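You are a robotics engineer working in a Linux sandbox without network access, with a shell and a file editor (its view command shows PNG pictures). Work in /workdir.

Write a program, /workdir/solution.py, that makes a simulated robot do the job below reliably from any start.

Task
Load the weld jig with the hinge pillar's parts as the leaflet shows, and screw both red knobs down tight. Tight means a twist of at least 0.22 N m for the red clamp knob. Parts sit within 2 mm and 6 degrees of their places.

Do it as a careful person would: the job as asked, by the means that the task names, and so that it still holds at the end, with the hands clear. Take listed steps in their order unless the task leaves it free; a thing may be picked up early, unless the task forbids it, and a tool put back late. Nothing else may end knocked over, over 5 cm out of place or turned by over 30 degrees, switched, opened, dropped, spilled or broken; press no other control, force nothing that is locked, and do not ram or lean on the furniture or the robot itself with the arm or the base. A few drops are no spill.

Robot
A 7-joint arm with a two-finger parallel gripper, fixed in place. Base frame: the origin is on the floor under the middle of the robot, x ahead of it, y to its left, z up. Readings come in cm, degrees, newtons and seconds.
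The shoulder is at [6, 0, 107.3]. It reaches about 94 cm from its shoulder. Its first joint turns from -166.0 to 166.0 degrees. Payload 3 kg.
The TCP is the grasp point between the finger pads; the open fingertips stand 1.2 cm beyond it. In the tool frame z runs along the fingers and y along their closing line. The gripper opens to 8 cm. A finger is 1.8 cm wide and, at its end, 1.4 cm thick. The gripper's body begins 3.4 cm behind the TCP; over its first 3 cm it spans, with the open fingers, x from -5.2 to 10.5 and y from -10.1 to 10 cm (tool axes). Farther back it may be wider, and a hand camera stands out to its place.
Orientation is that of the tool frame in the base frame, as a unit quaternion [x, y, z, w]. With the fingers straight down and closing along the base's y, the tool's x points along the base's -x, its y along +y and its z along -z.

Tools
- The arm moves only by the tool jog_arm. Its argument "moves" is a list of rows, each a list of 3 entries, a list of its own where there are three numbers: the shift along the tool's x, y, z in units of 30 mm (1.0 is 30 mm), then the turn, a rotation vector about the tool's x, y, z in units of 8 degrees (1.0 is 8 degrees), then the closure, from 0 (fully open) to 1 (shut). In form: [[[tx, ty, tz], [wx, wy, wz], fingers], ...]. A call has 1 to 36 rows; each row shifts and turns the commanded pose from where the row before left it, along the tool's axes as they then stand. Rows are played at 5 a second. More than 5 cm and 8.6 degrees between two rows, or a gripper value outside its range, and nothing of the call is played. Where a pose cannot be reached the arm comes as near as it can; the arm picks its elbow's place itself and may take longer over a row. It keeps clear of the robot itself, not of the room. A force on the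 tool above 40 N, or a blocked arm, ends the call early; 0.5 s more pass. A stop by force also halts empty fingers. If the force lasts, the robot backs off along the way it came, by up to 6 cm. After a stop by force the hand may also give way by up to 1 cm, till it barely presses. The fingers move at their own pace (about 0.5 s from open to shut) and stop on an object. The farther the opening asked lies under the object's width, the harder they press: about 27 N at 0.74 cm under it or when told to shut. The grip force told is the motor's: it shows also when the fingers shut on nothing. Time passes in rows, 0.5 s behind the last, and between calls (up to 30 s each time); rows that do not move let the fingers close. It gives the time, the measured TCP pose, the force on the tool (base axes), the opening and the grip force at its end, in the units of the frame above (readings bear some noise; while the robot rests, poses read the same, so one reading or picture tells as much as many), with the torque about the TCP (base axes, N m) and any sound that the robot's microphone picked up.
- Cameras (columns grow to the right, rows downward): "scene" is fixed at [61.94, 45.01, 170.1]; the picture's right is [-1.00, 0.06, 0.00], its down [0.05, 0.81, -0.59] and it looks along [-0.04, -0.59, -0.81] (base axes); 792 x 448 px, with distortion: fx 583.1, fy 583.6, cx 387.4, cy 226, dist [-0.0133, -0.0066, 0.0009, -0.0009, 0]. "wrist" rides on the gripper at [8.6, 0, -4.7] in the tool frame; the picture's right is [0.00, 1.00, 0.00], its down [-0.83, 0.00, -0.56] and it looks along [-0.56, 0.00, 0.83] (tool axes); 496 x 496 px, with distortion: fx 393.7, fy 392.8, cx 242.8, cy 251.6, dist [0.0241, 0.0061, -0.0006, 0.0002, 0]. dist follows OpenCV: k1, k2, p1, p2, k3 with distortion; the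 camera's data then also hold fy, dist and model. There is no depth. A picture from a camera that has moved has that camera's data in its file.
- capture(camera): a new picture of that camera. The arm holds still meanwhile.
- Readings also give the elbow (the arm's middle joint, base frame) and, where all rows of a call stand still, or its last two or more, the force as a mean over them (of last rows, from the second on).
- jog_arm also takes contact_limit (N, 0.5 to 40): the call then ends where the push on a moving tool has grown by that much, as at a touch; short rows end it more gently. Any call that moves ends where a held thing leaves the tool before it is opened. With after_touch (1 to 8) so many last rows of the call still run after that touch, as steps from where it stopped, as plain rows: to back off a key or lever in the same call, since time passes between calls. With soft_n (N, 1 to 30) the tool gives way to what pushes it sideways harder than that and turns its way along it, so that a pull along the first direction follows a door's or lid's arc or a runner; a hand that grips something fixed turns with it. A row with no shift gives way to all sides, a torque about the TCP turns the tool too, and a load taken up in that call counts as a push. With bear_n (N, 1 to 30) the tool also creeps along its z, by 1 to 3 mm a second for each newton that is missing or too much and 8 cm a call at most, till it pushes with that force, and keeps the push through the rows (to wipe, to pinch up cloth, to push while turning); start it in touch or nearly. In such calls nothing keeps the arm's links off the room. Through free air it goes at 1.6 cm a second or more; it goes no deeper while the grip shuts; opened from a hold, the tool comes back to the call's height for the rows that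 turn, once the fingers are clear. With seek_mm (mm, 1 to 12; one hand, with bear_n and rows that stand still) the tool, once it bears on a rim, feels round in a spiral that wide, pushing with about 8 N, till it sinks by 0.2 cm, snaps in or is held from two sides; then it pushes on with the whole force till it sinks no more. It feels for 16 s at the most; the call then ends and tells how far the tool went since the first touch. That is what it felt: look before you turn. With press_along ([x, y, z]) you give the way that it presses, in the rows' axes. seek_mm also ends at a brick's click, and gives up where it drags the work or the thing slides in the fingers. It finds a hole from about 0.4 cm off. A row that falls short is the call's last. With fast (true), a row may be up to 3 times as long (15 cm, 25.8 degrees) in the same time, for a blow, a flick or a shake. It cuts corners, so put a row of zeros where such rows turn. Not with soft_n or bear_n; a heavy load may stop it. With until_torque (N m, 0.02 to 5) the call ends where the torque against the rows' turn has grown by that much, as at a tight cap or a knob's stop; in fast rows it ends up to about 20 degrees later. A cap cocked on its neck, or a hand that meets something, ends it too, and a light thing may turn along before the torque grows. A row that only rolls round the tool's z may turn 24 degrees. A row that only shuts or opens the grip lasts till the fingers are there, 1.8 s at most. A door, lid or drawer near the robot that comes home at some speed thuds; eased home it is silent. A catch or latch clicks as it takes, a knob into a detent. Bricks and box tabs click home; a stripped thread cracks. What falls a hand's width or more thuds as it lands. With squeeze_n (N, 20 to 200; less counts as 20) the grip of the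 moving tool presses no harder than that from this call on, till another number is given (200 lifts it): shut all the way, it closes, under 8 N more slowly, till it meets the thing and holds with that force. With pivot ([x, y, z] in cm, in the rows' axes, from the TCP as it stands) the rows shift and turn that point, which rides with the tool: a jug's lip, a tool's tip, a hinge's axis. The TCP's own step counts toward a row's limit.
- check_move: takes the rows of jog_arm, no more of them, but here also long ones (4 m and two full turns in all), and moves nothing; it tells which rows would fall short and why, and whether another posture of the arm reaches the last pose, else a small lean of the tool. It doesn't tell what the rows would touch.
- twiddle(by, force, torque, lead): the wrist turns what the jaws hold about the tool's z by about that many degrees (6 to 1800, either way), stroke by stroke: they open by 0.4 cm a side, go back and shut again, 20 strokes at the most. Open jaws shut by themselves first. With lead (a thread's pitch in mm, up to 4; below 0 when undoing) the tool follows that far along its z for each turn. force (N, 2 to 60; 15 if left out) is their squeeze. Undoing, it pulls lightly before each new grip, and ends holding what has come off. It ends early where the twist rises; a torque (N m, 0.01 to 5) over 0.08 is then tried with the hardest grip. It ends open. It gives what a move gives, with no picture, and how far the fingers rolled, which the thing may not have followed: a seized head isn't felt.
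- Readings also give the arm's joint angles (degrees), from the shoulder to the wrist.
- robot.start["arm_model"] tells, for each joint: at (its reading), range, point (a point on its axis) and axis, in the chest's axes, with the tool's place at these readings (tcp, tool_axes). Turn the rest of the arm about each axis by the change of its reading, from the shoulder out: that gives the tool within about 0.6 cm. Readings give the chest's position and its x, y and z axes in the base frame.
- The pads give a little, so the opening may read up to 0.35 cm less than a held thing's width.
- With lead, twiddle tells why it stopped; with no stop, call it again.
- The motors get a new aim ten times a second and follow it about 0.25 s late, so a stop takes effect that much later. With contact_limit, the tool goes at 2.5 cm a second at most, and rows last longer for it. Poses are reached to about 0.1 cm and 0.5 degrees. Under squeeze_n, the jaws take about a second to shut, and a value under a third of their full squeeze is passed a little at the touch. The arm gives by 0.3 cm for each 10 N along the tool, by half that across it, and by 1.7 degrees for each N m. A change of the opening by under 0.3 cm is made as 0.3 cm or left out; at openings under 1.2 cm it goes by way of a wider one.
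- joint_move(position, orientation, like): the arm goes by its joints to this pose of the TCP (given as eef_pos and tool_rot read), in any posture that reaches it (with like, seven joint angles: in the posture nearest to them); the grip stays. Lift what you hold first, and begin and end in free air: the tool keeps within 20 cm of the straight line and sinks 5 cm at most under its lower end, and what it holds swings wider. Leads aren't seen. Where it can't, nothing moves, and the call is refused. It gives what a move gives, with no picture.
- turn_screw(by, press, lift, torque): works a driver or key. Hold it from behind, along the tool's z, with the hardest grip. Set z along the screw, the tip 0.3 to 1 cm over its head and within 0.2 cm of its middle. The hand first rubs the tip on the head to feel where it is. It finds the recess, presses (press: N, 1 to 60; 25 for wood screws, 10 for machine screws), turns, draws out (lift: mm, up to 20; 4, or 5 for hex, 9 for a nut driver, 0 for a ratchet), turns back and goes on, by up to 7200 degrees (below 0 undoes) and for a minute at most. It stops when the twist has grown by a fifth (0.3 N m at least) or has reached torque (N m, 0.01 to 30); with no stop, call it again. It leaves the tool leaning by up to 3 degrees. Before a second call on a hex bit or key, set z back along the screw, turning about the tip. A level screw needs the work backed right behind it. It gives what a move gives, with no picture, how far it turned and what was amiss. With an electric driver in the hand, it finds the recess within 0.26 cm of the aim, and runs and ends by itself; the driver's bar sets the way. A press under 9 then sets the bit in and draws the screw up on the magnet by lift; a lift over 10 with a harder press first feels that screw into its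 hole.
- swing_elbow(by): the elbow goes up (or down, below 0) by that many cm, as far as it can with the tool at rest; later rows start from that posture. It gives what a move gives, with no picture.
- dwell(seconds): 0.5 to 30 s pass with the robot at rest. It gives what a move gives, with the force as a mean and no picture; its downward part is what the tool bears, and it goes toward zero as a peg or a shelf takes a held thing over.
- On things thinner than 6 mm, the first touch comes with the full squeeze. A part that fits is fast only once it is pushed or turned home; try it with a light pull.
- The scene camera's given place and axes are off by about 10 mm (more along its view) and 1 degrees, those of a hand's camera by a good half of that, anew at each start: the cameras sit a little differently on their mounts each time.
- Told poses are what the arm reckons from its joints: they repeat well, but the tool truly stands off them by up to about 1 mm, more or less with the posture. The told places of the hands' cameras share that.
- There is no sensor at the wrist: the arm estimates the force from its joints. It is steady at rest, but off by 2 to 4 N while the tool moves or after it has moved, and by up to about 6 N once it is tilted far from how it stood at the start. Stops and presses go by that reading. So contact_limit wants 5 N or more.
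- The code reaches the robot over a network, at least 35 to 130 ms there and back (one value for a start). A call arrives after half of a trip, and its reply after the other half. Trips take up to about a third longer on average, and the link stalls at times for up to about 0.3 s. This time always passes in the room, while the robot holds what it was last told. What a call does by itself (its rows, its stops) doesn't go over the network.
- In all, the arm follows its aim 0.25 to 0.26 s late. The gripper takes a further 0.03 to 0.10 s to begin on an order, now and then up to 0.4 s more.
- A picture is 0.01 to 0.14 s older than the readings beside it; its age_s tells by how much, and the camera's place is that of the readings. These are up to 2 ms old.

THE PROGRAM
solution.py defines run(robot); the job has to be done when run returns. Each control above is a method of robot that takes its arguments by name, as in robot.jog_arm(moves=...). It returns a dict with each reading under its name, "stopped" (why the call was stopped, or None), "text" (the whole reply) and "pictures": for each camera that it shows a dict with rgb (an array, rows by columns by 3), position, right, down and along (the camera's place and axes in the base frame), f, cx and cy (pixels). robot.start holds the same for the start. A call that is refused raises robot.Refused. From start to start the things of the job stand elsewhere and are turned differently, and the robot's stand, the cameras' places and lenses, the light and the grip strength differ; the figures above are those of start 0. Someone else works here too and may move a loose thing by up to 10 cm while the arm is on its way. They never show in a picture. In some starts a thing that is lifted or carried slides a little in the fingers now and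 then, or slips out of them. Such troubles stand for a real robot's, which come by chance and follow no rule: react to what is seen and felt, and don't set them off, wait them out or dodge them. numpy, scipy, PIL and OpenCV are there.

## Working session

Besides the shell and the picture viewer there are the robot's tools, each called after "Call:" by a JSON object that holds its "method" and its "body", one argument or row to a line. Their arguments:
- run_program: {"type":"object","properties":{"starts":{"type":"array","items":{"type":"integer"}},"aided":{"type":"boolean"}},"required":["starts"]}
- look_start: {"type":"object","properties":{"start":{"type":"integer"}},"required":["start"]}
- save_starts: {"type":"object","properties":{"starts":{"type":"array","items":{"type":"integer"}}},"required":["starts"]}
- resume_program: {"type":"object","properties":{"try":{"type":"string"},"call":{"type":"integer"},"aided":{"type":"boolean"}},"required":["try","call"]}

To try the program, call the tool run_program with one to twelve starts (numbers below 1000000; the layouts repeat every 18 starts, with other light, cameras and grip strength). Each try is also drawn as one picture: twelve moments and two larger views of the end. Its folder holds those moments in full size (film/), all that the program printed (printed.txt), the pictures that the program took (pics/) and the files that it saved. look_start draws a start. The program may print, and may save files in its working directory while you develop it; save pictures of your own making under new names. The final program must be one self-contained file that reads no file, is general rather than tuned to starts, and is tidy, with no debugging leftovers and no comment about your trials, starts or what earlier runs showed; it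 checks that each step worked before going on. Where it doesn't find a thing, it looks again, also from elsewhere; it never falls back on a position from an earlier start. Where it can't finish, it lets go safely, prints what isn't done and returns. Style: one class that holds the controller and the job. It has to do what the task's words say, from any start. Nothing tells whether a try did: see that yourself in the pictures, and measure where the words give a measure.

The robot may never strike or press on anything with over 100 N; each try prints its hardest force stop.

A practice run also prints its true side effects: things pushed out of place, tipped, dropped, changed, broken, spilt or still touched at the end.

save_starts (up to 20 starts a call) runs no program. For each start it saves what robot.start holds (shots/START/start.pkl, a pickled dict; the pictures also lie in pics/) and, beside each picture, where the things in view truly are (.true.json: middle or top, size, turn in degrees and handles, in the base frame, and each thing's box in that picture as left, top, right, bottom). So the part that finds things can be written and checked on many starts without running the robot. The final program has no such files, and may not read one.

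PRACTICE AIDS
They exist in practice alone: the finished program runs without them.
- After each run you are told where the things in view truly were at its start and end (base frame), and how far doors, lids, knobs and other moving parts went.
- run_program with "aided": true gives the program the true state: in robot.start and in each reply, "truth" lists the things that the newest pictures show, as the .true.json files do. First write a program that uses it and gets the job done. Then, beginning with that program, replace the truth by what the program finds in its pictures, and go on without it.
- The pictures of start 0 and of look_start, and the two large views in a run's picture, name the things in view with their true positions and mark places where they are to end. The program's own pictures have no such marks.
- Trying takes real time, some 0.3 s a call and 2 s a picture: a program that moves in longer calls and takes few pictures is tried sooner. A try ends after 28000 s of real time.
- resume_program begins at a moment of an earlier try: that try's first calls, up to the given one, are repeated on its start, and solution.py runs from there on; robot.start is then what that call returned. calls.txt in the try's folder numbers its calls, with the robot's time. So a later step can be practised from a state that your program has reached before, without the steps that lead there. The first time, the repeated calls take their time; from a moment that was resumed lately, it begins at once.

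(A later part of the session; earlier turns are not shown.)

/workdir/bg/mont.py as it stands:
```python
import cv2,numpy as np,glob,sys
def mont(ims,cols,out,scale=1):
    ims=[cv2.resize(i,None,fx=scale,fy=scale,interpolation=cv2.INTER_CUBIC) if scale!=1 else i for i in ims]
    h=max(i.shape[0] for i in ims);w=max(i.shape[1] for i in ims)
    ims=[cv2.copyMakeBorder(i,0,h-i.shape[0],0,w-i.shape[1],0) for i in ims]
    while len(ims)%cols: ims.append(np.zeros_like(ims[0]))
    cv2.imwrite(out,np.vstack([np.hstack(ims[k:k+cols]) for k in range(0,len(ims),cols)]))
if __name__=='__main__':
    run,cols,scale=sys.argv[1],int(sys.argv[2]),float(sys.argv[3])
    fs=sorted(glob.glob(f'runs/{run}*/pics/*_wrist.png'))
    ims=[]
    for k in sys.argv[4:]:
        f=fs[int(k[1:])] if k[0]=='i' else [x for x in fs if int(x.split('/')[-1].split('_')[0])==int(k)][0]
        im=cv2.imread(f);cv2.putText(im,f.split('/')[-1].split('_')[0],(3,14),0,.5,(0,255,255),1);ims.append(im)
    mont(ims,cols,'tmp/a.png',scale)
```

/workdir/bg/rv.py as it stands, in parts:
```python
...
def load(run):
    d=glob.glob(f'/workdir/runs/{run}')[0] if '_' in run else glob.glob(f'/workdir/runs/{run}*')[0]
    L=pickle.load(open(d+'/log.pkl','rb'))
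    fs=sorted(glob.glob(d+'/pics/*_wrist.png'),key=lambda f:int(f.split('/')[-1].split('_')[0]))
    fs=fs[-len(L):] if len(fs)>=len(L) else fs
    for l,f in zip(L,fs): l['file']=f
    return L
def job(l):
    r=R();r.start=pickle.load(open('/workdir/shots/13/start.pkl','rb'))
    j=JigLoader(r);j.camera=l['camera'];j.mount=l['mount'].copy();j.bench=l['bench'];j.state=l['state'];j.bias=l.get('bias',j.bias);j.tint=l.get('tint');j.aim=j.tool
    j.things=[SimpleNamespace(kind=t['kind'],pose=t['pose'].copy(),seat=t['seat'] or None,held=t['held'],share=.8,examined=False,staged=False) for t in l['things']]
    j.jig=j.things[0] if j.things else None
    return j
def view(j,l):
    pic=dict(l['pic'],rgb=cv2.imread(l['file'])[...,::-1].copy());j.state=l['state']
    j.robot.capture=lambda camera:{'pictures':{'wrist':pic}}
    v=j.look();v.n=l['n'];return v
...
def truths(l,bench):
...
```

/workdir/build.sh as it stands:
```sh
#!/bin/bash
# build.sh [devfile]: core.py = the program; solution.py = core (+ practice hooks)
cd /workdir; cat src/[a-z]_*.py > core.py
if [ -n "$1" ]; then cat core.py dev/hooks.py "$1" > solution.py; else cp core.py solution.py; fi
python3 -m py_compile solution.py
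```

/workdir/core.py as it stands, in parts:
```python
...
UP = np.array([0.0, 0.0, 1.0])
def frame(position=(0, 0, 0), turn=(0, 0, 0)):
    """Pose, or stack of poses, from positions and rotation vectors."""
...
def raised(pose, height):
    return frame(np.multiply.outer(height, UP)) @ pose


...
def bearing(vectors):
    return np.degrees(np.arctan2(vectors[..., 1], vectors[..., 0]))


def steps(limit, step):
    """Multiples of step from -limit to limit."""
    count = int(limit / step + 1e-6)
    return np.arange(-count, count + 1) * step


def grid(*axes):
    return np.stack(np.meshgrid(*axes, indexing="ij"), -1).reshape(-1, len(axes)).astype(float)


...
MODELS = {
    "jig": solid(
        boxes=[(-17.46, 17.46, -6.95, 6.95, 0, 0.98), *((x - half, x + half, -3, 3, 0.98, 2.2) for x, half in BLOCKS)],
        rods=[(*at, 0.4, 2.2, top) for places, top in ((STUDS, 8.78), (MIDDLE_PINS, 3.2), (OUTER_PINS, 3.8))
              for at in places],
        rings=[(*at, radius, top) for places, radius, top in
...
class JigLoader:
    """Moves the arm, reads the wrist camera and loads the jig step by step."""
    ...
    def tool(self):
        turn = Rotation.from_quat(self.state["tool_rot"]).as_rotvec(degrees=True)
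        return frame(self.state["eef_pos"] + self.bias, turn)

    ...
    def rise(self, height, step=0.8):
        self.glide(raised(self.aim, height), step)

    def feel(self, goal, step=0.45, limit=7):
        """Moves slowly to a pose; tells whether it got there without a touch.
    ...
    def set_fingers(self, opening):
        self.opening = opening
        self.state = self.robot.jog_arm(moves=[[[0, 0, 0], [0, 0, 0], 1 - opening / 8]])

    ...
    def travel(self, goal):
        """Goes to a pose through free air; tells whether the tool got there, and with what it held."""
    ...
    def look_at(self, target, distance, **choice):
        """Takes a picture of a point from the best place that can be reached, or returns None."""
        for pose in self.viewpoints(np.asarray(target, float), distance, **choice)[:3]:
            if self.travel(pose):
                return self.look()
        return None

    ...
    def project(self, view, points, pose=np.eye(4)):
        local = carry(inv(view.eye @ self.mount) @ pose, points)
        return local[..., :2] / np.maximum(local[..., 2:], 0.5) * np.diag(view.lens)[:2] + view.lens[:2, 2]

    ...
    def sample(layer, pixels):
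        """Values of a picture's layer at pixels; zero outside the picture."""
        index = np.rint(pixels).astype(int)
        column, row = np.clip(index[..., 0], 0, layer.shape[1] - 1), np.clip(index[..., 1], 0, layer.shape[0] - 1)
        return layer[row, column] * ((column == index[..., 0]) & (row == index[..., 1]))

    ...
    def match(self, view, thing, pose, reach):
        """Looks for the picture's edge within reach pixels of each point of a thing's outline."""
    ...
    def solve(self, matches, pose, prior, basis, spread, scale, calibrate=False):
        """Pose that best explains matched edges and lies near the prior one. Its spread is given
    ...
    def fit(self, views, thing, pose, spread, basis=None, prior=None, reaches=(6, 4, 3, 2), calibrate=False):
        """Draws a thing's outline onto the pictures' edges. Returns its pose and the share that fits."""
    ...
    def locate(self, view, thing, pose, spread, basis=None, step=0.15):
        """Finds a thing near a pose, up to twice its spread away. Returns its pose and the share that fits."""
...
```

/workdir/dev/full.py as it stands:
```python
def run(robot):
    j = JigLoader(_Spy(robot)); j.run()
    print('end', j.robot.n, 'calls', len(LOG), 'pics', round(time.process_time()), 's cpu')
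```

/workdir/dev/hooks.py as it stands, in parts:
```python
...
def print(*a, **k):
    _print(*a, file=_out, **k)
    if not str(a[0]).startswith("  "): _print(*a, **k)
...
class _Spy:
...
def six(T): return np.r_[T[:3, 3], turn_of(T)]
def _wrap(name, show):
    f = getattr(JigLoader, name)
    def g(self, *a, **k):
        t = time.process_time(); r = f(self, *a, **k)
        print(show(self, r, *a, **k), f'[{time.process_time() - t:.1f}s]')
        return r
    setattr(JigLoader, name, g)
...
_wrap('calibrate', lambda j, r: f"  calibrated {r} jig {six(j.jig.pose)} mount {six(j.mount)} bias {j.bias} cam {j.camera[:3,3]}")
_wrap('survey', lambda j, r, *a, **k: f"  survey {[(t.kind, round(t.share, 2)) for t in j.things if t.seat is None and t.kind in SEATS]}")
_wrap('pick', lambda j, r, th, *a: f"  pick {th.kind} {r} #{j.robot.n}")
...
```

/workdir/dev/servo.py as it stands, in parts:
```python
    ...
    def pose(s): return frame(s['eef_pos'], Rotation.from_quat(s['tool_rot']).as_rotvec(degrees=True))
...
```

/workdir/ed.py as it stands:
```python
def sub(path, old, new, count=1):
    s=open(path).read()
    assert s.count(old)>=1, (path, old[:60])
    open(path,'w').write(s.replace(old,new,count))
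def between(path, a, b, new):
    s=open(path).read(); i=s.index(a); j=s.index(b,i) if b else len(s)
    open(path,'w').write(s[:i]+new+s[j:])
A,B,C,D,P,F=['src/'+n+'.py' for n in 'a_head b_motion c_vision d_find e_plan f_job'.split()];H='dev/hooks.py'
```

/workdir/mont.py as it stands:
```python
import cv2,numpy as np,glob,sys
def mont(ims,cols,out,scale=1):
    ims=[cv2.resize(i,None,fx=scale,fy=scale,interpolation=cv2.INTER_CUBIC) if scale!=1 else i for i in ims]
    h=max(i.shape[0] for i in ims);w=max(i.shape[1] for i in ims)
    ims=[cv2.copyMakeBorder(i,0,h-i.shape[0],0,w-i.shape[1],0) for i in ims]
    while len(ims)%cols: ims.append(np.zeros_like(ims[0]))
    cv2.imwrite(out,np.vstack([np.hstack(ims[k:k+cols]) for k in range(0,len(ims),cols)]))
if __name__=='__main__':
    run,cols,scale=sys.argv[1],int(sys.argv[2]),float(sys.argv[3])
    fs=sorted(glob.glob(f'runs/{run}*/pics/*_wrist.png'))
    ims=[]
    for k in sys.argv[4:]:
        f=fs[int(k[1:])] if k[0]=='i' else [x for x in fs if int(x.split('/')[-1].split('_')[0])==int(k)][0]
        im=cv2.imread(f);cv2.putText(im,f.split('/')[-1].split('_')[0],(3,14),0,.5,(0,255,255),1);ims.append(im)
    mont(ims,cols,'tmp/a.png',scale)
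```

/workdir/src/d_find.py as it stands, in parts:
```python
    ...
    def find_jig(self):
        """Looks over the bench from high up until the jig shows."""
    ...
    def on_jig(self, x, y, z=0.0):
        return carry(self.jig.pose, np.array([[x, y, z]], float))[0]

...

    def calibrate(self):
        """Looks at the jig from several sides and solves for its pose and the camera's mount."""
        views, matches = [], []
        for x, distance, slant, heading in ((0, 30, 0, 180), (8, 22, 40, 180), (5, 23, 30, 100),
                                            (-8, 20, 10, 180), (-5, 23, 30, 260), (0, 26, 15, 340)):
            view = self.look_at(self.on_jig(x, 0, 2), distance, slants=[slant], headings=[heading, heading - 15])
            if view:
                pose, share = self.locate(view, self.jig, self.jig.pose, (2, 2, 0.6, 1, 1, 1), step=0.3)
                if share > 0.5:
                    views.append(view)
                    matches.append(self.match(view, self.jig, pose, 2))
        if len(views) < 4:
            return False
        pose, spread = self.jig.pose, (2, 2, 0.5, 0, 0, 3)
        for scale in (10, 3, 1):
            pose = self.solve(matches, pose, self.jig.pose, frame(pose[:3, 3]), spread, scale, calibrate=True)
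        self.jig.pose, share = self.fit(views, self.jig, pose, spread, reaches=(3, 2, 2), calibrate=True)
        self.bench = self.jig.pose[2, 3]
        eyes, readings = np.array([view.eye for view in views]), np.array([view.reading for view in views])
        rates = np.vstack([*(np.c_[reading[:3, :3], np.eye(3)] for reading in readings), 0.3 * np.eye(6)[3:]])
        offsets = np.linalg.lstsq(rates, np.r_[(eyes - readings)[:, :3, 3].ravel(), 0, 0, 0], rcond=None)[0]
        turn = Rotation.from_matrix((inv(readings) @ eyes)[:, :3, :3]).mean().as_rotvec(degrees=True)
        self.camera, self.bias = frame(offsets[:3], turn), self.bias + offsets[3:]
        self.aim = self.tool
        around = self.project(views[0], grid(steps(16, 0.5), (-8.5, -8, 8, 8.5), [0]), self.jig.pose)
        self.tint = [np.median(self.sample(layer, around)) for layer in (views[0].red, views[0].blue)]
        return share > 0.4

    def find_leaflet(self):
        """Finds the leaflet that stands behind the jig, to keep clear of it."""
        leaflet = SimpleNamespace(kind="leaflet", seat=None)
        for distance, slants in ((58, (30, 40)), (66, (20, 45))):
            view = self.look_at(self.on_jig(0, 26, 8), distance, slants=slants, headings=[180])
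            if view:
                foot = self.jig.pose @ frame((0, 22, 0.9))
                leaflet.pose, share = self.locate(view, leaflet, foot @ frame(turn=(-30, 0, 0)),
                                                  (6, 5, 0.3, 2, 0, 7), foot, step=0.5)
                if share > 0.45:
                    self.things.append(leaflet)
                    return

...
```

```bash
cd /workdir && cat > t_c.py <<'E'
from rv import *
import collections
rows=[]
for run in sorted(glob.glob('runs/01[5-9]_*')+glob.glob('runs/02*')):
    L=load(run.split('/')[-1])
    for l in L:
        if l['tag'][0]=='pick' and l.get('fits') and l['fits'][0]['kind'] in('hinge plate','bulkhead'):
            f=l['fits'][0];k=f['kind'];m=MODELS[k]
            if f['pose'][2,2]<.99: continue
            T=[t for t in truths(l,l['bench']) if t.kind==k]
            if not T: continue
            t=min(T,key=lambda t:norm(t.pose[:3,3]-f['pose'][:3,3]))
            d=norm((t.pose-f['pose'])[:2,3]);a=(bearing(t.pose[:3,0])-bearing(f['pose'][:3,0])+180)%360-180
            ok=d<.4 and abs(a)<4 and (t.raw.get('tilt') or 0)<3
            j=job(l);v=view(j,l);th=min([x for x in j.things if x.kind==k],key=lambda x:norm(x.pose[:3,3]-f['pose'][:3,3]))
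            alt=[]
            for ang in (90,180,270) if k=='hinge plate' else (180,):
                p=f['pose']@frame(m.middle*(1,1,0),ang*UP)@frame(-m.middle*(1,1,0))
                alt.append(j.locate(v,th,p,(0.5,0.5,0,0,0,4))[1])
            rows.append((k,ok,round(f['share'],2),round(max(alt),2),round(d,1),round(a),run[5:],l['n']))
for k in('hinge plate','bulkhead'):
    G=[r for r in rows if r[0]==k and r[1]]
    print(k,'right',len(G),sorted((r[2],r[3]) for r in G)[:25]);print(' min margin',sorted(round(r[2]-r[3],2) for r in G)[:8], 'alt max', sorted(r[3] for r in G)[-8:])
    print(' wrong',[r[2:] for r in rows if r[0]==k and not r[1]])
E
python3 t_c.py
```

```text
hinge plate right 113 [(0.58, 0.39), (0.59, 0.4), (0.6, 0.4), (0.61, 0.41), (0.62, 0.51), (0.63, 0.33), (0.63, 0.43), (0.64, 0.37), (0.64, 0.5), (0.65, 0.45), (0.66, 0.37), (0.66, 0.39), (0.66, 0.45), (0.66, 0.5), (0.68, 0.42), (0.69, 0.39), (0.69, 0.44), (0.69, 0.46), (0.69, 0.49), (0.69, 0.51), (0.69, 0.56), (0.7, 0.4), (0.7, 0.48), (0.7, 0.49), (0.7, 0.52)]
 min margin [0.11, 0.12, 0.13, 0.14, 0.16, 0.16, 0.16, 0.16] alt max [0.58, 0.58, 0.59, 0.6, 0.61, 0.61, 0.62, 0.62]
 wrong [(0.1, 0.16, np.float64(5.7), 6, '015_start3', 113), (0.58, 0.82, np.float64(0.1), -180, '015_start5', 71)]
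bulkhead right 82 [(0.62, 0.44), (0.62, 0.47), (0.67, 0.41), (0.67, 0.43), (0.7, 0.42), (0.7, 0.42), (0.71, 0.43), (0.71, 0.43), (0.71, 0.43), (0.71, 0.44), (0.72, 0.48), (0.73, 0.39), (0.73, 0.49), (0.75, 0.39), (0.76, 0.44), (0.76, 0.49), (0.77, 0.44), (0.77, 0.46), (0.77, 0.47), (0.77, 0.52), (0.78, 0.4), (0.78, 0.4), (0.78, 0.44), (0.78, 0.53), (0.78, 0.53)]
 min margin [0.15, 0.18, 0.21, 0.23, 0.23, 0.24, 0.24, 0.24] alt max [0.55, 0.55, 0.55, 0.57, 0.58, 0.59, 0.59, 0.61]
 wrong [(0.58, 0.44, np.float64(0.4), 173, '015_start5', 669), (0.6, 0.44, np.float64(0.5), 180, '015_start5', 724), (0.58, 0.43, np.float64(0.5), 180, '015_start5', 779), (0.56, 0.43, np.float64(0.5), 180, '015_start5', 834), (0.61, 0.44, np.float64(0.5), -180, '015_start5', 889), (0.56, 0.44, np.float64(0.5), 180, '015_start5', 944), (0.56, 0.43, np.float64(0.5), -180, '015_start5', 999), (0.58, 0.47, np.float64(0.4), -180, '017_start1', 354), (0.58, 0.45, np.float64(0.3), 180, '017_start1', 364), (0.58, 0.48, np.float64(0.4), -180, '017_start1', 423), (0.57, 0.5, np.float64(0.3), -180, '017_start1', 482), (0.62, 0.47, np.float64(0.4), -177, '017_start1', 502), (0.59, 0.43, np.float64(0.4), 180, '017_start1', 561), (0.59, 0.33, np.float64(0.4), 179, '018_start29', 317), (0.53, 0.45, np.float64(0.3), -180, '018_start29', 335), (0.09, 0.09, np.float64(9.0), -57, '019_start116', 176)]
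```

```bash
cd /workdir && python3 - <<'E'
from ed import *
between(D,"    def calibrate(self):","    def find_leaflet",'''    def adjust(self, views, matches, height_spread):
        """Solves for the jig's pose and the camera's mount; returns the share of the jig's edges that fits."""
        pose, spread = self.jig.pose, (2, 2, height_spread, 0, 0, 3)
        for scale in (10, 3, 1):
            pose = self.solve(matches, pose, self.jig.pose, frame(pose[:3, 3]), spread, scale, calibrate=True)
        self.jig.pose, share = self.fit(views, self.jig, pose, spread, reaches=(3, 2, 2), calibrate=True)
        self.bench = self.jig.pose[2, 3]
        return share

    def touch_jig(self):
        """Touches the jig's base plate with the fingertips; returns how much higher it is than it looks, or None."""
        resting = self.jig.pose @ frame((0, -4.8, 2.18), -90 * UP) @ frame(turn=(180, 0, 0))
        self.set_fingers(0)
        touched = self.travel(raised(resting, 4)) and self.feel(raised(resting, 0.7))
        touched = touched and not self.feel(raised(resting, -0.9), 0.15)
        height = self.tool[2, 3] - resting[2, 3]
        self.rise(10, 2)
        self.set_fingers(8)
        return height if touched and abs(height) < 0.5 else None

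    def calibrate(self):
        """Looks at the jig from several sides and feels its height, to find its pose and the camera's mount."""
        views, matches = [], []
        for x, distance, slant, heading in ((0, 26, 15, 340), (-5, 23, 30, 260), (-8, 20, 10, 180),
                                            (5, 23, 30, 100), (8, 22, 40, 180), (0, 30, 0, 180)):
            view = self.look_at(self.on_jig(x, 0, 2), distance, slants=[slant], headings=[heading, heading - 15])
            if view:
                pose, share = self.locate(view, self.jig, self.jig.pose, (2, 2, 0.6, 1, 1, 1), step=0.3)
                if share > 0.5:
                    views.append(view)
                    matches.append(self.match(view, self.jig, pose, 2))
        if len(views) < 4 or self.adjust(views, matches, 0.5) < 0.4:
            return False
        eyes, readings = np.array([view.eye for view in views]), np.array([view.reading for view in views])
        rates = np.vstack([*(np.c_[reading[:3, :3], np.eye(3)] for reading in readings), 0.3 * np.eye(6)[3:]])
        offsets = np.linalg.lstsq(rates, np.r_[(eyes - readings)[:, :3, 3].ravel(), 0, 0, 0], rcond=None)[0]
        turn = Rotation.from_matrix((inv(readings) @ eyes)[:, :3, :3]).mean().as_rotvec(degrees=True)
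        self.camera, self.bias = frame(offsets[:3], turn), self.bias + offsets[3:]
        self.aim = self.tool
        height = self.touch_jig()
        if height is not None:
            self.jig.pose = raised(self.jig.pose, height)
            self.adjust(views, matches, 0)
        around = self.project(views[-1], grid(steps(16, 0.5), (-8.5, -8, 8, 8.5), [0]), self.jig.pose)
        self.tint = [np.median(self.sample(layer, around)) for layer in (views[-1].red, views[-1].blue)]
        return True

''')
sub(D,'''((0, 26, 15, 340), (-5, 23, 30, 260), (-8, 20, 10, 180),
                                            (5, 23, 30, 100), (8, 22, 40, 180), (0, 30, 0, 180))''','''((0, 30, 0, 180), (8, 22, 40, 180), (5, 23, 30, 100),
                                            (-8, 20, 10, 180), (-5, 23, 30, 260), (0, 26, 15, 340))''')
sub(D,"views[-1], grid","views[0], grid")
sub(D,"(views[-1].red, views[-1].blue)","(views[0].red, views[0].blue)")
sub(H,"_wrap('survey'","_wrap('touch_jig', lambda j, r: f\"  touch {r} seen bench {j.bench:.3f}\")\n_wrap('survey'")
E
cat > dev/cal.py <<'E'
def run(robot):
    j = JigLoader(_Spy(robot))
    j.find_jig(); j.find_leaflet(); ok = j.calibrate()
    print('cal', ok, round(j.bench, 3), six(j.mount).round(2))
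E
./build.sh dev/cal.py
```

```text
(no output)
```

Call:
{"method": "run_program", "body": {
  "starts": [118,1,20,111,2],
  "aided": true
}}

```text
start 118: the program ran to its end; ended at 58 s after 27 calls; force stops 0; side effects: none; picture: runs/021_start118/film.png
truly, at the start (base frame, cm): long pillar channel middle [72.9, -13.9, 75.5], turned 124.0 degrees; black hinge plate middle [5.1, -61.8, 75.1], turned -145.0 degrees; brown bulkhead middle [88.7, 0.6, 75.3], turned 52.0 degrees; crush tube middle [49.8, -57.6, 76.1], turned -61.0 degrees; yellow clamp bridge middle [63.3, -42.1, 75.3], turned -12.0 degrees; black hinge plate middle [11.8, -69.9, 75.1], turned 45.0 degrees; brown bulkhead middle [93.5, -12.6, 75.3], turned 45.0 degrees; crush tube middle [39.8, -28.2, 76.1], turned 108.0 degrees; yellow clamp bridge middle [53.4, -49.4, 75.3], turned -31.0 degrees; round weld nut middle [59.2, -36.9, 74.6], turned 134.0 degrees; round weld nut middle [34.8, -23.4, 74.6], turned 143.0 degrees; round weld nut middle [27.9, -43.1, 74.6], turned -90.0 degrees; round weld nut middle [67.1, -34.3, 74.6], turned 104.0 degrees; short closing plate middle [23.2, -56.6, 75.3], turned 22.0 degrees; black saddle bracket middle [38.0, -62.5, 74.8], turned -154.0 degrees; red clamp knob middle [46.7, -73.1, 75.2], turned -16.0 degrees
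truly, at the end (base frame, cm): long pillar channel middle [72.9, -13.9, 75.5], turned 124.0 degrees; brown bulkhead middle [88.7, 0.6, 75.3], turned 52.0 degrees; crush tube middle [49.8, -57.6, 76.1], turned -61.0 degrees; yellow clamp bridge middle [63.3, -42.1, 75.3], turned -12.0 degrees; black hinge plate middle [11.8, -69.9, 75.1], turned 45.0 degrees; brown bulkhead middle [93.5, -12.6, 75.3], turned 45.0 degrees; crush tube middle [39.8, -28.2, 76.1], turned 108.0 degrees; yellow clamp bridge middle [53.4, -49.4, 75.3], turned -31.0 degrees; round weld nut middle [59.2, -36.9, 74.6], turned 134.0 degrees; round weld nut middle [34.8, -23.4, 74.6], turned 143.0 degrees; round weld nut middle [67.1, -34.3, 74.6], turned 104.0 degrees; short closing plate middle [23.2, -56.6, 75.3], turned 22.0 degrees; red clamp knob middle [46.7, -73.1, 75.2], turned -16.0 degrees; red clamp knob middle [34.3, -71.4, 75.2], turned -46.0 degrees; leaflet middle [74.2, -57.0, 87.3], turned -134.0 degrees
cal True 74.037 [ 0.72  0.27  0.01 -0.08  0.32 -0.35]

start 1: the program ran to its end; ended at 49 s after 25 calls; force stops 0; side effects: none; picture: runs/021_start1/film.png
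truly, at the start (base frame, cm): long pillar channel middle [23.7, 52.8, 75.5], turned -121.0 degrees; black hinge plate middle [72.1, -11.2, 75.1], turned -90.0 degrees; brown bulkhead middle [1.3, 63.3, 75.3], turned 172.0 degrees; crush tube middle [47.9, 47.5, 76.1], turned 18.0 degrees; yellow clamp bridge middle [58.6, 40.9, 75.3], turned 10.0 degrees; black hinge plate middle [74.7, 1.2, 75.1], turned -32.0 degrees; brown bulkhead middle [13.7, 63.8, 75.3], turned -75.0 degrees; crush tube middle [36.3, 19.5, 76.1], turned -179.0 degrees; yellow clamp bridge middle [67.7, 31.5, 75.3], turned -155.0 degrees; round weld nut middle [47.1, 8.5, 74.6], turned 83.0 degrees; round weld nut middle [31.9, 23.0, 74.6], turned 70.0 degrees; round weld nut middle [21.9, 33.1, 74.6], turned 15.0 degrees; round weld nut middle [58.6, -3.4, 74.6], turned 3.0 degrees; short closing plate middle [62.9, 10.5, 75.3], turned 61.0 degrees; black saddle bracket middle [82.6, 7.7, 74.8], turned 173.0 degrees; red clamp knob middle [82.1, 26.8, 75.2], turned 37.0 degrees
truly, at the end (base frame, cm): long pillar channel middle [23.7, 52.8, 75.5], turned -121.0 degrees; black hinge plate middle [72.1, -11.2, 75.1], turned -90.0 degrees; brown bulkhead middle [1.3, 63.3, 75.3], turned 172.0 degrees; crush tube middle [47.9, 47.5, 76.1], turned 18.0 degrees; yellow clamp bridge middle [58.6, 40.9, 75.3], turned 10.0 degrees; black hinge plate middle [74.7, 1.2, 75.1], turned -32.0 degrees; brown bulkhead middle [13.7, 63.8, 75.3], turned -75.0 degrees; crush tube middle [36.3, 19.5, 76.1], turned -179.0 degrees; yellow clamp bridge middle [67.7, 31.5, 75.3], turned -155.0 degrees; round weld nut middle [47.1, 8.5, 74.6], turned 83.0 degrees; round weld nut middle [31.9, 23.0, 74.6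], turned 70.0 degrees; round weld nut middle [21.9, 33.1, 74.6], turned 15.0 degrees; round weld nut middle [58.6, -3.4, 74.6], turned 3.0 degrees; short closing plate middle [62.9, 10.5, 75.3], turned 61.0 degrees; red clamp knob middle [82.1, 26.8, 75.2], turned 37.0 degrees; leaflet middle [67.6, 56.7, 87.3], turned -49.0 degrees
cal True 73.992 [ 0.24  0.24 -0.72  0.06  0.2  -0.2 ]

start 20: the program ran to its end; ended at 52 s after 25 calls; force stops 0; side effects: none; picture: runs/021_start20/film.png
truly, at the start (base frame, cm): long pillar channel middle [17.3, 75.8, 75.5], turned 41.0 degrees; black hinge plate middle [65.0, 8.0, 75.1], turned 13.0 degrees; brown bulkhead middle [-8.1, 74.6, 75.3], turned -136.0 degrees; crush tube middle [48.3, 57.5, 76.1], turned -43.0 degrees; yellow clamp bridge middle [40.7, 61.6, 75.3], turned 160.0 degrees; black hinge plate middle [35.8, 25.4, 75.1], turned -63.0 degrees; brown bulkhead middle [2.8, 80.5, 75.3], turned 85.0 degrees; crush tube middle [9.7, 51.6, 76.1], turned -33.0 degrees; yellow clamp bridge middle [58.8, 41.5, 75.3], turned -162.0 degrees; round weld nut middle [21.9, 66.8, 74.6], turned -77.0 degrees; round weld nut middle [16.1, 52.5, 74.6], turned -95.0 degrees; round weld nut middle [19.0, 40.1, 74.6], turned 23.0 degrees; round weld nut middle [21.8, 44.6, 74.6], turned 76.0 degrees; short closing plate middle [52.1, 21.4, 75.3], turned 42.0 degrees; black saddle bracket middle [66.6, 31.7, 74.8], turned -24.0 degrees; red clamp knob middle [71.4, 23.7, 75.2], turned 92.0 degrees
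truly, at the end (base frame, cm): long pillar channel middle [17.3, 75.8, 75.5], turned 41.0 degrees; black hinge plate middle [65.0, 8.0, 75.1], turned 13.0 degrees; brown bulkhead middle [-8.1, 74.6, 75.3], turned -136.0 degrees; crush tube middle [48.3, 57.5, 76.1], turned -43.0 degrees; yellow clamp bridge middle [40.7, 61.6, 75.3], turned 160.0 degrees; black hinge plate middle [35.8, 25.4, 75.1], turned -63.0 degrees; brown bulkhead middle [2.8, 80.5, 75.3], turned 85.0 degrees; crush tube middle [9.7, 51.6, 76.1], turned -33.0 degrees; round weld nut middle [21.9, 66.8, 74.6], turned -77.0 degrees; round weld nut middle [16.1, 52.5, 74.6], turned -95.0 degrees; round weld nut middle [19.0, 40.1, 74.6], turned 23.0 degrees; round weld nut middle [21.8, 44.6, 74.6], turned 76.0 degrees; short closing plate middle [52.1, 21.4, 75.3], turned 42.0 degrees; leaflet middle [55.5, 71.2, 87.3], turned -44.0 degrees
cal True 74.027 [ 0.22 -0.08 -0.48 -0.48 -0.32  0.14]

start 111: the program ran to its end; ended at 50 s after 25 calls; force stops 0; side effects: none; picture: runs/021_start111/film.png
truly, at the start (base frame, cm): long pillar channel middle [26.7, 59.2, 75.5], turned 51.0 degrees; black hinge plate middle [79.2, -3.9, 75.1], turned 6.0 degrees; brown bulkhead middle [19.6, 70.9, 75.3], turned 0.0 degrees; crush tube middle [50.0, 17.0, 76.1], turned 164.0 degrees; yellow clamp bridge middle [58.0, 54.9, 75.3], turned -110.0 degrees; black hinge plate middle [76.5, 28.8, 75.1], turned -30.0 degrees; brown bulkhead middle [10.4, 63.7, 75.3], turned -121.0 degrees; crush tube middle [40.8, 31.4, 76.1], turned 0.0 degrees; yellow clamp bridge middle [86.9, 31.9, 75.3], turned -133.0 degrees; round weld nut middle [37.8, 75.2, 74.6], turned 109.0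 degrees; round weld nut middle [69.6, 40.8, 74.6], turned -146.0 degrees; round weld nut middle [41.8, 60.3, 74.6], turned 172.0 degrees; round weld nut middle [66.1, 43.0, 74.6], turned -129.0 degrees; short closing plate middle [69.4, 15.8, 75.3], turned 55.0 degrees; black saddle bracket middle [82.4, 8.3, 74.8], turned -116.0 degrees; red clamp knob middle [57.0, 8.7, 75.2], turned -163.0 degrees
truly, at the end (base frame, cm): long pillar channel middle [26.7, 59.2, 75.5], turned 51.0 degrees; black hinge plate middle [79.2, -3.9, 75.1], turned 6.0 degrees; brown bulkhead middle [19.6, 70.9, 75.3], turned 0.0 degrees; crush tube middle [50.0, 17.0, 76.1], turned 164.0 degrees; yellow clamp bridge middle [58.0, 54.9, 75.3], turned -110.0 degrees; black hinge plate middle [76.5, 28.8, 75.1], turned -30.0 degrees; brown bulkhead middle [10.4, 63.7, 75.3], turned -121.0 degrees; crush tube middle [40.8, 31.4, 76.1], turned 0.0 degrees; yellow clamp bridge middle [86.9, 31.9, 75.3], turned -133.0 degrees; round weld nut middle [69.6, 40.8, 74.6], turned -146.0 degrees; round weld nut middle [66.1, 43.0, 74.6], turned -129.0 degrees; short closing plate middle [69.4, 15.8, 75.3], turned 55.0 degrees; black saddle bracket middle [82.4, 8.3, 74.8], turned -116.0 degrees; red clamp knob middle [57.0, 8.7, 75.2], turned -163.0 degrees; red clamp knob middle [88.6, 21.8, 75.2], turned 87.0 degrees; leaflet middle [73.7, 63.3, 87.3], turned -52.0 degrees
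cal True 74.084 [ 0.09 -0.03 -0.68 -0.18 -0.29  1.21]

start 2: the program ran to its end; ended at 51 s after 25 calls; force stops 0; side effects: none; picture: runs/021_start2/film.png
truly, at the start (base frame, cm): long pillar channel middle [17.3, 75.8, 75.5], turned 41.0 degrees; black hinge plate middle [65.0, 8.0, 75.1], turned 13.0 degrees; brown bulkhead middle [-8.1, 74.6, 75.3], turned -136.0 degrees; crush tube middle [48.3, 57.5, 76.1], turned -43.0 degrees; yellow clamp bridge middle [40.7, 61.6, 75.3], turned 160.0 degrees; black hinge plate middle [35.8, 25.4, 75.1], turned -63.0 degrees; brown bulkhead middle [2.8, 80.5, 75.3], turned 85.0 degrees; crush tube middle [9.7, 51.6, 76.1], turned -33.0 degrees; yellow clamp bridge middle [58.8, 41.5, 75.3], turned -162.0 degrees; round weld nut middle [21.9, 66.8, 74.6], turned -77.0 degrees; round weld nut middle [16.1, 52.5, 74.6], turned -95.0 degrees; round weld nut middle [19.0, 40.1, 74.6], turned 23.0 degrees; round weld nut middle [21.8, 44.6, 74.6], turned 76.0 degrees; short closing plate middle [52.1, 21.4, 75.3], turned 42.0 degrees; black saddle bracket middle [66.6, 31.7, 74.8], turned -24.0 degrees; red clamp knob middle [71.4, 23.7, 75.2], turned 92.0 degrees
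truly, at the end (base frame, cm): long pillar channel middle [17.3, 75.8, 75.5], turned 41.0 degrees; black hinge plate middle [65.0, 8.0, 75.1], turned 13.0 degrees; brown bulkhead middle [-8.1, 74.6, 75.3], turned -136.0 degrees; crush tube middle [48.3, 57.5, 76.1], turned -43.0 degrees; yellow clamp bridge middle [40.7, 61.6, 75.3], turned 160.0 degrees; black hinge plate middle [35.8, 25.4, 75.1], turned -63.0 degrees; brown bulkhead middle [2.8, 80.5, 75.3], turned 85.0 degrees; crush tube middle [9.7, 51.6, 76.1], turned -33.0 degrees; yellow clamp bridge middle [58.8, 41.5, 75.3], turned -162.0 degrees; round weld nut middle [21.9, 66.8, 74.6], turned -77.0 degrees; round weld nut middle [16.1, 52.5, 74.6], turned -95.0 degrees; round weld nut middle [19.0, 40.1, 74.6], turned 23.0 degrees; round weld nut middle [21.8, 44.6, 74.6], turned 76.0 degrees; short closing plate middle [52.1, 21.4, 75.3], turned 42.0 degrees; red clamp knob middle [66.4, 44.6, 75.2], turned -93.0 degrees; leaflet middle [55.5, 71.2, 87.3], turned -44.0 degrees
cal True 74.106 [-0.69 -0.16  1.57 -0.21  0.23 -0.07]
```

```bash
cd /workdir && ./build.sh dev/full.py
```

```text
(no output)
```

Call:
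{"method": "run_program", "body": {
  "starts": [119,120,121,122,123,124],
  "aided": true
}}

```text
start 119: the program ran to its end; ended at 1129 s after 473 calls; force stops 1, the hardest at 40 N; side effects: none; picture: runs/022_start119/film.png
truly, at the start (base frame, cm): long pillar channel middle [27.0, 69.7, 75.5], turned 45.0 degrees; black hinge plate middle [70.3, 1.8, 75.1], turned 67.0 degrees; brown bulkhead middle [12.6, 70.2, 75.3], turned 165.0 degrees; crush tube middle [53.0, 28.7, 76.1], turned 88.0 degrees; yellow clamp bridge middle [66.1, 39.2, 75.3], turned -156.0 degrees; black hinge plate middle [83.8, 22.5, 75.1], turned -113.0 degrees; brown bulkhead middle [17.1, 76.6, 75.3], turned 48.0 degrees; crush tube middle [47.1, 57.3, 76.1], turned 104.0 degrees; yellow clamp bridge middle [50.6, 52.0, 75.3], turned -66.0 degrees; round weld nut middle [8.0, 77.9, 74.6], turned 111.0 degrees; round weld nut middle [41.6, 55.5, 74.6], turned 117.0 degrees; round weld nut middle [38.0, 28.3, 74.6], turned 176.0 degrees; round weld nut middle [42.4, 25.1, 74.6], turned 157.0 degrees; short closing plate middle [63.6, 20.0, 75.3], turned 14.0 degrees; black saddle bracket middle [78.0, 14.1, 74.8], turned 167.0 degrees; red clamp knob middle [60.4, 33.7, 75.2], turned 41.0 degrees
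truly, at the end (base frame, cm): long pillar channel middle [40.7, 43.5, 77.7], turned 135.0 degrees; black hinge plate middle [32.9, 51.2, 77.5], turned 135.0 degrees; crush tube middle [44.8, 39.4, 78.4], turned 154.0 degrees; yellow clamp bridge middle [44.8, 39.4, 80.6], turned 135.0 degrees; black hinge plate middle [48.4, 35.8, 77.5], turned -45.0 degrees; yellow clamp bridge middle [36.6, 47.6, 80.6], turned -45.0 degrees; round weld nut middle [47.0, 34.8, 77.3], turned 80.0 degrees; round weld nut middle [32.0, 49.8, 77.3], turned -78.0 degrees; round weld nut middle [34.3, 52.1, 77.3], turned -168.0 degrees; round weld nut middle [49.3, 37.1, 77.3], turned 157.0 degrees; short closing plate middle [40.7, 43.5, 80.4], turned 135.0 degrees; black saddle bracket middle [40.7, 43.5, 80.1], turned -45.0 degrees; red clamp knob middle [44.8, 39.4, 83.1], turned 52.0 degrees; red clamp knob middle [36.5, 47.6, 83.1], turned 140.0 degrees; leaflet middle [63.1, 64.0, 87.3], turned -43.0 degrees
The jig is loaded and both knobs are tight.
end 473 calls 117 pics 77 s cpu

start 120: the program ran to its end; ended at 915 s after 398 calls; force stops 0; side effects: none; picture: runs/022_start120/film.png
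truly, at the start (base frame, cm): long pillar channel middle [14.9, 62.7, 75.5], turned 38.0 degrees; black hinge plate middle [61.0, -3.8, 75.1], turned -3.0 degrees; brown bulkhead middle [-1.3, 65.2, 75.3], turned 28.0 degrees; crush tube middle [15.7, 49.0, 76.1], turned 148.0 degrees; yellow clamp bridge middle [32.8, 25.9, 75.3], turned -112.0 degrees; black hinge plate middle [67.4, 8.4, 75.1], turned 75.0 degrees; brown bulkhead middle [11.4, 76.7, 75.3], turned 86.0 degrees; crush tube middle [16.3, 38.1, 76.1], turned -4.0 degrees; yellow clamp bridge middle [54.3, 39.8, 75.3], turned -155.0 degrees; round weld nut middle [36.5, 57.4, 74.6], turned -103.0 degrees; round weld nut middle [-2.1, 53.7, 74.6], turned 101.0 degrees; round weld nut middle [33.7, 16.2, 74.6], turned -116.0 degrees; round weld nut middle [19.6, 41.2, 74.6], turned 12.0 degrees; short closing plate middle [52.7, 13.0, 75.3], turned 36.0 degrees; black saddle bracket middle [67.8, 23.3, 74.8], turned 171.0 degrees; red clamp knob middle [62.7, 35.5, 75.2], turned -93.0 degrees
truly, at the end (base frame, cm): long pillar channel middle [37.1, 40.0, 77.7], turned 135.0 degrees; black hinge plate middle [44.8, 32.3, 77.5], turned -46.0 degrees; yellow clamp bridge middle [41.2, 35.8, 80.6], turned -46.0 degrees; black hinge plate middle [29.4, 47.6, 77.5], turned 135.0 degrees; yellow clamp bridge middle [33.0, 44.1, 80.6], turned 135.0 degrees; round weld nut middle [28.5, 46.3, 77.3], turned -134.0 degrees; round weld nut middle [30.7, 48.6, 77.3], turned 56.0 degrees; round weld nut middle [45.8, 33.6, 77.3], turned -102.0 degrees; round weld nut middle [43.5, 31.3, 77.3], turned 42.0 degrees; short closing plate middle [37.1, 39.9, 80.4], turned 135.0 degrees; black saddle bracket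 middle [37.1, 39.9, 80.1], turned -45.0 degrees; red clamp knob middle [33.0, 44.1, 83.1], turned -91.0 degrees; red clamp knob middle [41.2, 35.9, 83.1], turned -18.0 degrees; leaflet middle [54.4, 65.8, 87.3], turned -46.0 degrees
The jig is loaded and both knobs are tight.
end 398 calls 97 pics 34 s cpu

start 121: the program ran to its end; ended at 958 s after 417 calls; force stops 0; side effects: none; picture: runs/022_start121/film.png
truly, at the start (base frame, cm): long pillar channel middle [50.1, 38.3, 75.5], turned 1.0 degrees; black hinge plate middle [38.9, -19.0, 75.1], turned -13.0 degrees; brown bulkhead middle [52.8, 53.5, 75.3], turned 72.0 degrees; crush tube middle [66.4, -17.0, 76.1], turned -21.0 degrees; yellow clamp bridge middle [68.3, 18.5, 75.3], turned 62.0 degrees; black hinge plate middle [56.1, -45.6, 75.1], turned 170.0 degrees; brown bulkhead middle [40.4, 48.5, 75.3], turned -45.0 degrees; crush tube middle [45.8, 16.1, 76.1], turned -150.0 degrees; yellow clamp bridge middle [67.7, -0.8, 75.3], turned 141.0 degrees; round weld nut middle [42.6, 9.4, 74.6], turned 32.0 degrees; round weld nut middle [47.4, 29.7, 74.6], turned 179.0 degrees; round weld nut middle [38.7, -5.8, 74.6], turned 140.0 degrees; round weld nut middle [52.6, -13.5, 74.6], turned 95.0 degrees; short closing plate middle [53.7, -25.3, 75.3], turned 21.0 degrees; black saddle bracket middle [44.2, -44.5, 74.8], turned 90.0 degrees; red clamp knob middle [40.7, -29.5, 75.2], turned 15.0 degrees
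truly, at the end (base frame, cm): long pillar channel middle [54.5, 6.9, 77.7], turned 90.0 degrees; black hinge plate middle [54.5, 17.8, 77.5], turned 90.0 degrees; crush tube middle [54.5, 1.2, 78.4], turned 54.0 degrees; yellow clamp bridge middle [54.5, 12.7, 80.6], turned 90.0 degrees; black hinge plate middle [54.5, -3.9, 77.5], turned -90.0 degrees; yellow clamp bridge middle [54.5, 1.1, 80.6], turned 90.0 degrees; round weld nut middle [56.1, 17.6, 77.3], turned 51.0 degrees; round weld nut middle [52.9, 17.6, 77.3], turned 119.0 degrees; round weld nut middle [56.1, -3.6, 77.3], turned 34.0 degrees; round weld nut middle [52.9, -3.7, 77.3], turned -175.0 degrees; short closing plate middle [54.5, 6.9, 80.4], turned 90.0 degrees; black saddle bracket middle [54.5, 6.9, 80.1], turned -90.0 degrees; red clamp knob middle [54.5, 1.2, 83.1], turned 32.0 degrees; red clamp knob middle [54.5, 12.8, 83.1], turned 20.0 degrees; leaflet middle [86.9, 8.8, 87.3], turned -85.0 degrees
The jig is loaded and both knobs are tight.
end 417 calls 100 pics 42 s cpu

start 122: the program ran to its end; ended at 1267 s after 374 calls; force stops 0; side effects: none; picture: runs/022_start122/film.png
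truly, at the start (base frame, cm): long pillar channel middle [22.5, 78.1, 75.5], turned 29.0 degrees; black hinge plate middle [47.9, 25.3, 75.1], turned -16.0 degrees; brown bulkhead middle [3.1, 80.5, 75.3], turned 141.0 degrees; crush tube middle [40.1, 36.1, 76.1], turned 79.0 degrees; yellow clamp bridge middle [54.1, 59.0, 75.3], turned 150.0 degrees; black hinge plate middle [74.9, 43.2, 75.1], turned -131.0 degrees; brown bulkhead middle [3.3, 68.2, 75.3], turned -89.0 degrees; crush tube middle [59.1, 13.6, 76.1], turned 0.0 degrees; yellow clamp bridge middle [27.2, 42.3, 75.3], turned 43.0 degrees; round weld nut middle [17.8, 55.6, 74.6], turned -106.0 degrees; round weld nut middle [37.1, 73.0, 74.6], turned 52.0 degrees; round weld nut middle [31.8, 34.4, 74.6], turned -23.0 degrees; round weld nut middle [21.4, 49.9, 74.6], turned 48.0 degrees; short closing plate middle [62.2, 34.4, 75.3], turned -135.0 degrees; black saddle bracket middle [66.9, 10.1, 74.8], turned 35.0 degrees; red clamp knob middle [75.7, 27.7, 75.2], turned 86.0 degrees
truly, at the end (base frame, cm): long pillar channel middle [40.7, 50.5, 77.7], turned 135.0 degrees; black hinge plate middle [48.3, 42.9, 77.5], turned -45.0 degrees; crush tube middle [40.1, 36.1, 76.1], turned 79.0 degrees; yellow clamp bridge middle [54.1, 59.0, 75.3], turned 150.0 degrees; black hinge plate middle [80.2, 51.2, 75.1], turned -122.0 degrees; crush tube middle [59.1, 13.6, 76.1], turned 0.0 degrees; yellow clamp bridge middle [27.2, 42.3, 75.3], turned 43.0 degrees; round weld nut middle [17.8, 55.6, 74.6], turned -106.0 degrees; round weld nut middle [37.1, 73.0, 74.6], turned 52.0 degrees; round weld nut middle [31.8, 34.4, 74.6], turned -23.0 degrees; round weld nut middle [21.4, 49.9, 74.6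], turned 48.0 degrees; short closing plate middle [62.2, 34.4, 75.3], turned -135.0 degrees; black saddle bracket middle [66.9, 10.1, 74.8], turned 35.0 degrees; red clamp knob middle [75.7, 27.7, 75.2], turned 86.0 degrees; red clamp knob middle [56.9, 52.9, 75.2], turned -63.0 degrees; leaflet middle [65.0, 73.5, 87.3], turned -43.0 degrees
load hinge plate False #373 [594.5s]
Not done: not fitted: hinge plate, nut, bulkhead, tube, closing plate, saddle, bridge, knob.
end 374 calls 151 pics 605 s cpu

start 123: the program ran to its end; ended at 1022 s after 429 calls; force stops 0; side effects: none; picture: runs/022_start123/film.png
truly, at the start (base frame, cm): long pillar channel middle [14.2, 55.1, 75.5], turned 22.0 degrees; black hinge plate middle [62.9, -6.1, 75.1], turned 49.0 degrees; brown bulkhead middle [0.4, 60.3, 75.3], turned -46.0 degrees; crush tube middle [67.0, 13.4, 76.1], turned -80.0 degrees; yellow clamp bridge middle [39.8, 54.1, 75.3], turned -130.0 degrees; black hinge plate middle [58.7, 33.9, 75.1], turned -67.0 degrees; brown bulkhead middle [3.2, 80.0, 75.3], turned 34.0 degrees; crush tube middle [31.0, 19.0, 76.1], turned -134.0 degrees; yellow clamp bridge middle [80.7, 23.1, 75.3], turned 106.0 degrees; round weld nut middle [35.6, 28.1, 74.6], turned 63.0 degrees; round weld nut middle [23.4, 36.4, 74.6], turned -34.0 degrees; round weld nut middle [39.9, 21.4, 74.6], turned 86.0 degrees; round weld nut middle [48.2, 44.2, 74.6], turned 179.0 degrees; short closing plate middle [47.5, 8.9, 75.3], turned 135.0 degrees; black saddle bracket middle [65.8, 25.7, 74.8], turned 143.0 degrees; red clamp knob middle [51.8, 20.6, 75.2], turned 164.0 degrees
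truly, at the end (base frame, cm): long pillar channel middle [37.1, 39.9, 77.7], turned 135.0 degrees; black hinge plate middle [29.5, 47.6, 77.5], turned 135.0 degrees; yellow clamp bridge middle [33.1, 44.0, 80.6], turned 135.0 degrees; black hinge plate middle [44.8, 32.2, 77.5], turned -45.0 degrees; crush tube middle [41.2, 35.8, 78.4], turned -82.0 degrees; yellow clamp bridge middle [41.2, 35.9, 80.6], turned 135.0 degrees; round weld nut middle [45.7, 33.6, 77.3], turned -128.0 degrees; round weld nut middle [28.5, 46.3, 77.3], turned -79.0 degrees; round weld nut middle [30.8, 48.6, 77.3], turned 116.0 degrees; round weld nut middle [43.5, 31.3, 77.3], turned -152.0 degrees; short closing plate middle [37.1, 39.9, 80.4], turned -45.0 degrees; black saddle bracket middle [37.1, 40.0, 80.1], turned -45.0 degrees; red clamp knob middle [41.2, 35.9, 83.1], turned 158.0 degrees; red clamp knob middle [33.0, 44.1, 83.1], turned -76.0 degrees; leaflet middle [60.7, 63.5, 87.3], turned -34.0 degrees
The jig is loaded and both knobs are tight.
end 429 calls 102 pics 46 s cpu

start 124: the program ran to its end; ended at 992 s after 423 calls; force stops 0; side effects: none; picture: runs/022_start124/film.png
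truly, at the start (base frame, cm): long pillar channel middle [16.6, 60.5, 75.5], turned 46.0 degrees; black hinge plate middle [64.1, -3.6, 75.1], turned -106.0 degrees; brown bulkhead middle [-4.2, 71.7, 75.3], turned 101.0 degrees; crush tube middle [59.9, 29.3, 76.1], turned 156.0 degrees; yellow clamp bridge middle [41.8, 59.6, 75.3], turned 67.0 degrees; black hinge plate middle [70.0, 9.8, 75.1], turned -166.0 degrees; brown bulkhead middle [22.1, 81.1, 75.3], turned 128.0 degrees; crush tube middle [43.9, 50.2, 76.1], turned -150.0 degrees; yellow clamp bridge middle [66.9, 26.2, 75.3], turned 86.0 degrees; round weld nut middle [37.5, 24.1, 74.6], turned -161.0 degrees; round weld nut middle [28.2, 33.6, 74.6], turned -53.0 degrees; round weld nut middle [24.0, 35.2, 74.6], turned 141.0 degrees; round weld nut middle [16.8, 39.3, 74.6], turned 22.0 degrees; short closing plate middle [48.5, 15.5, 75.3], turned -154.0 degrees; black saddle bracket middle [52.6, 43.4, 74.8], turned 176.0 degrees; red clamp knob middle [77.8, 30.7, 75.2], turned 148.0 degrees
truly, at the end (base frame, cm): long pillar channel middle [37.2, 39.9, 77.7], turned 135.0 degrees; black hinge plate middle [29.5, 47.6, 77.5], turned 135.0 degrees; yellow clamp bridge middle [33.0, 44.1, 80.6], turned -45.0 degrees; black hinge plate middle [44.8, 32.2, 77.5], turned -46.0 degrees; crush tube middle [33.1, 44.0, 78.4], turned -98.0 degrees; yellow clamp bridge middle [41.2, 35.8, 80.6], turned 135.0 degrees; round weld nut middle [30.7, 48.6, 77.3], turned 140.0 degrees; round weld nut middle [28.5, 46.3, 77.3], turned -38.0 degrees; short closing plate middle [37.2, 39.9, 80.4], turned -45.0 degrees; black saddle bracket middle [37.2, 39.9, 80.1], turned -45.0 degrees; red clamp knob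 middle [33.0, 44.1, 83.1], turned 155.0 degrees; red clamp knob middle [41.2, 35.9, 83.1], turned 149.0 degrees; leaflet middle [58.8, 65.2, 87.3], turned -50.0 degrees
The jig is loaded and both knobs are tight.
end 423 calls 105 pics 55 s cpu
```

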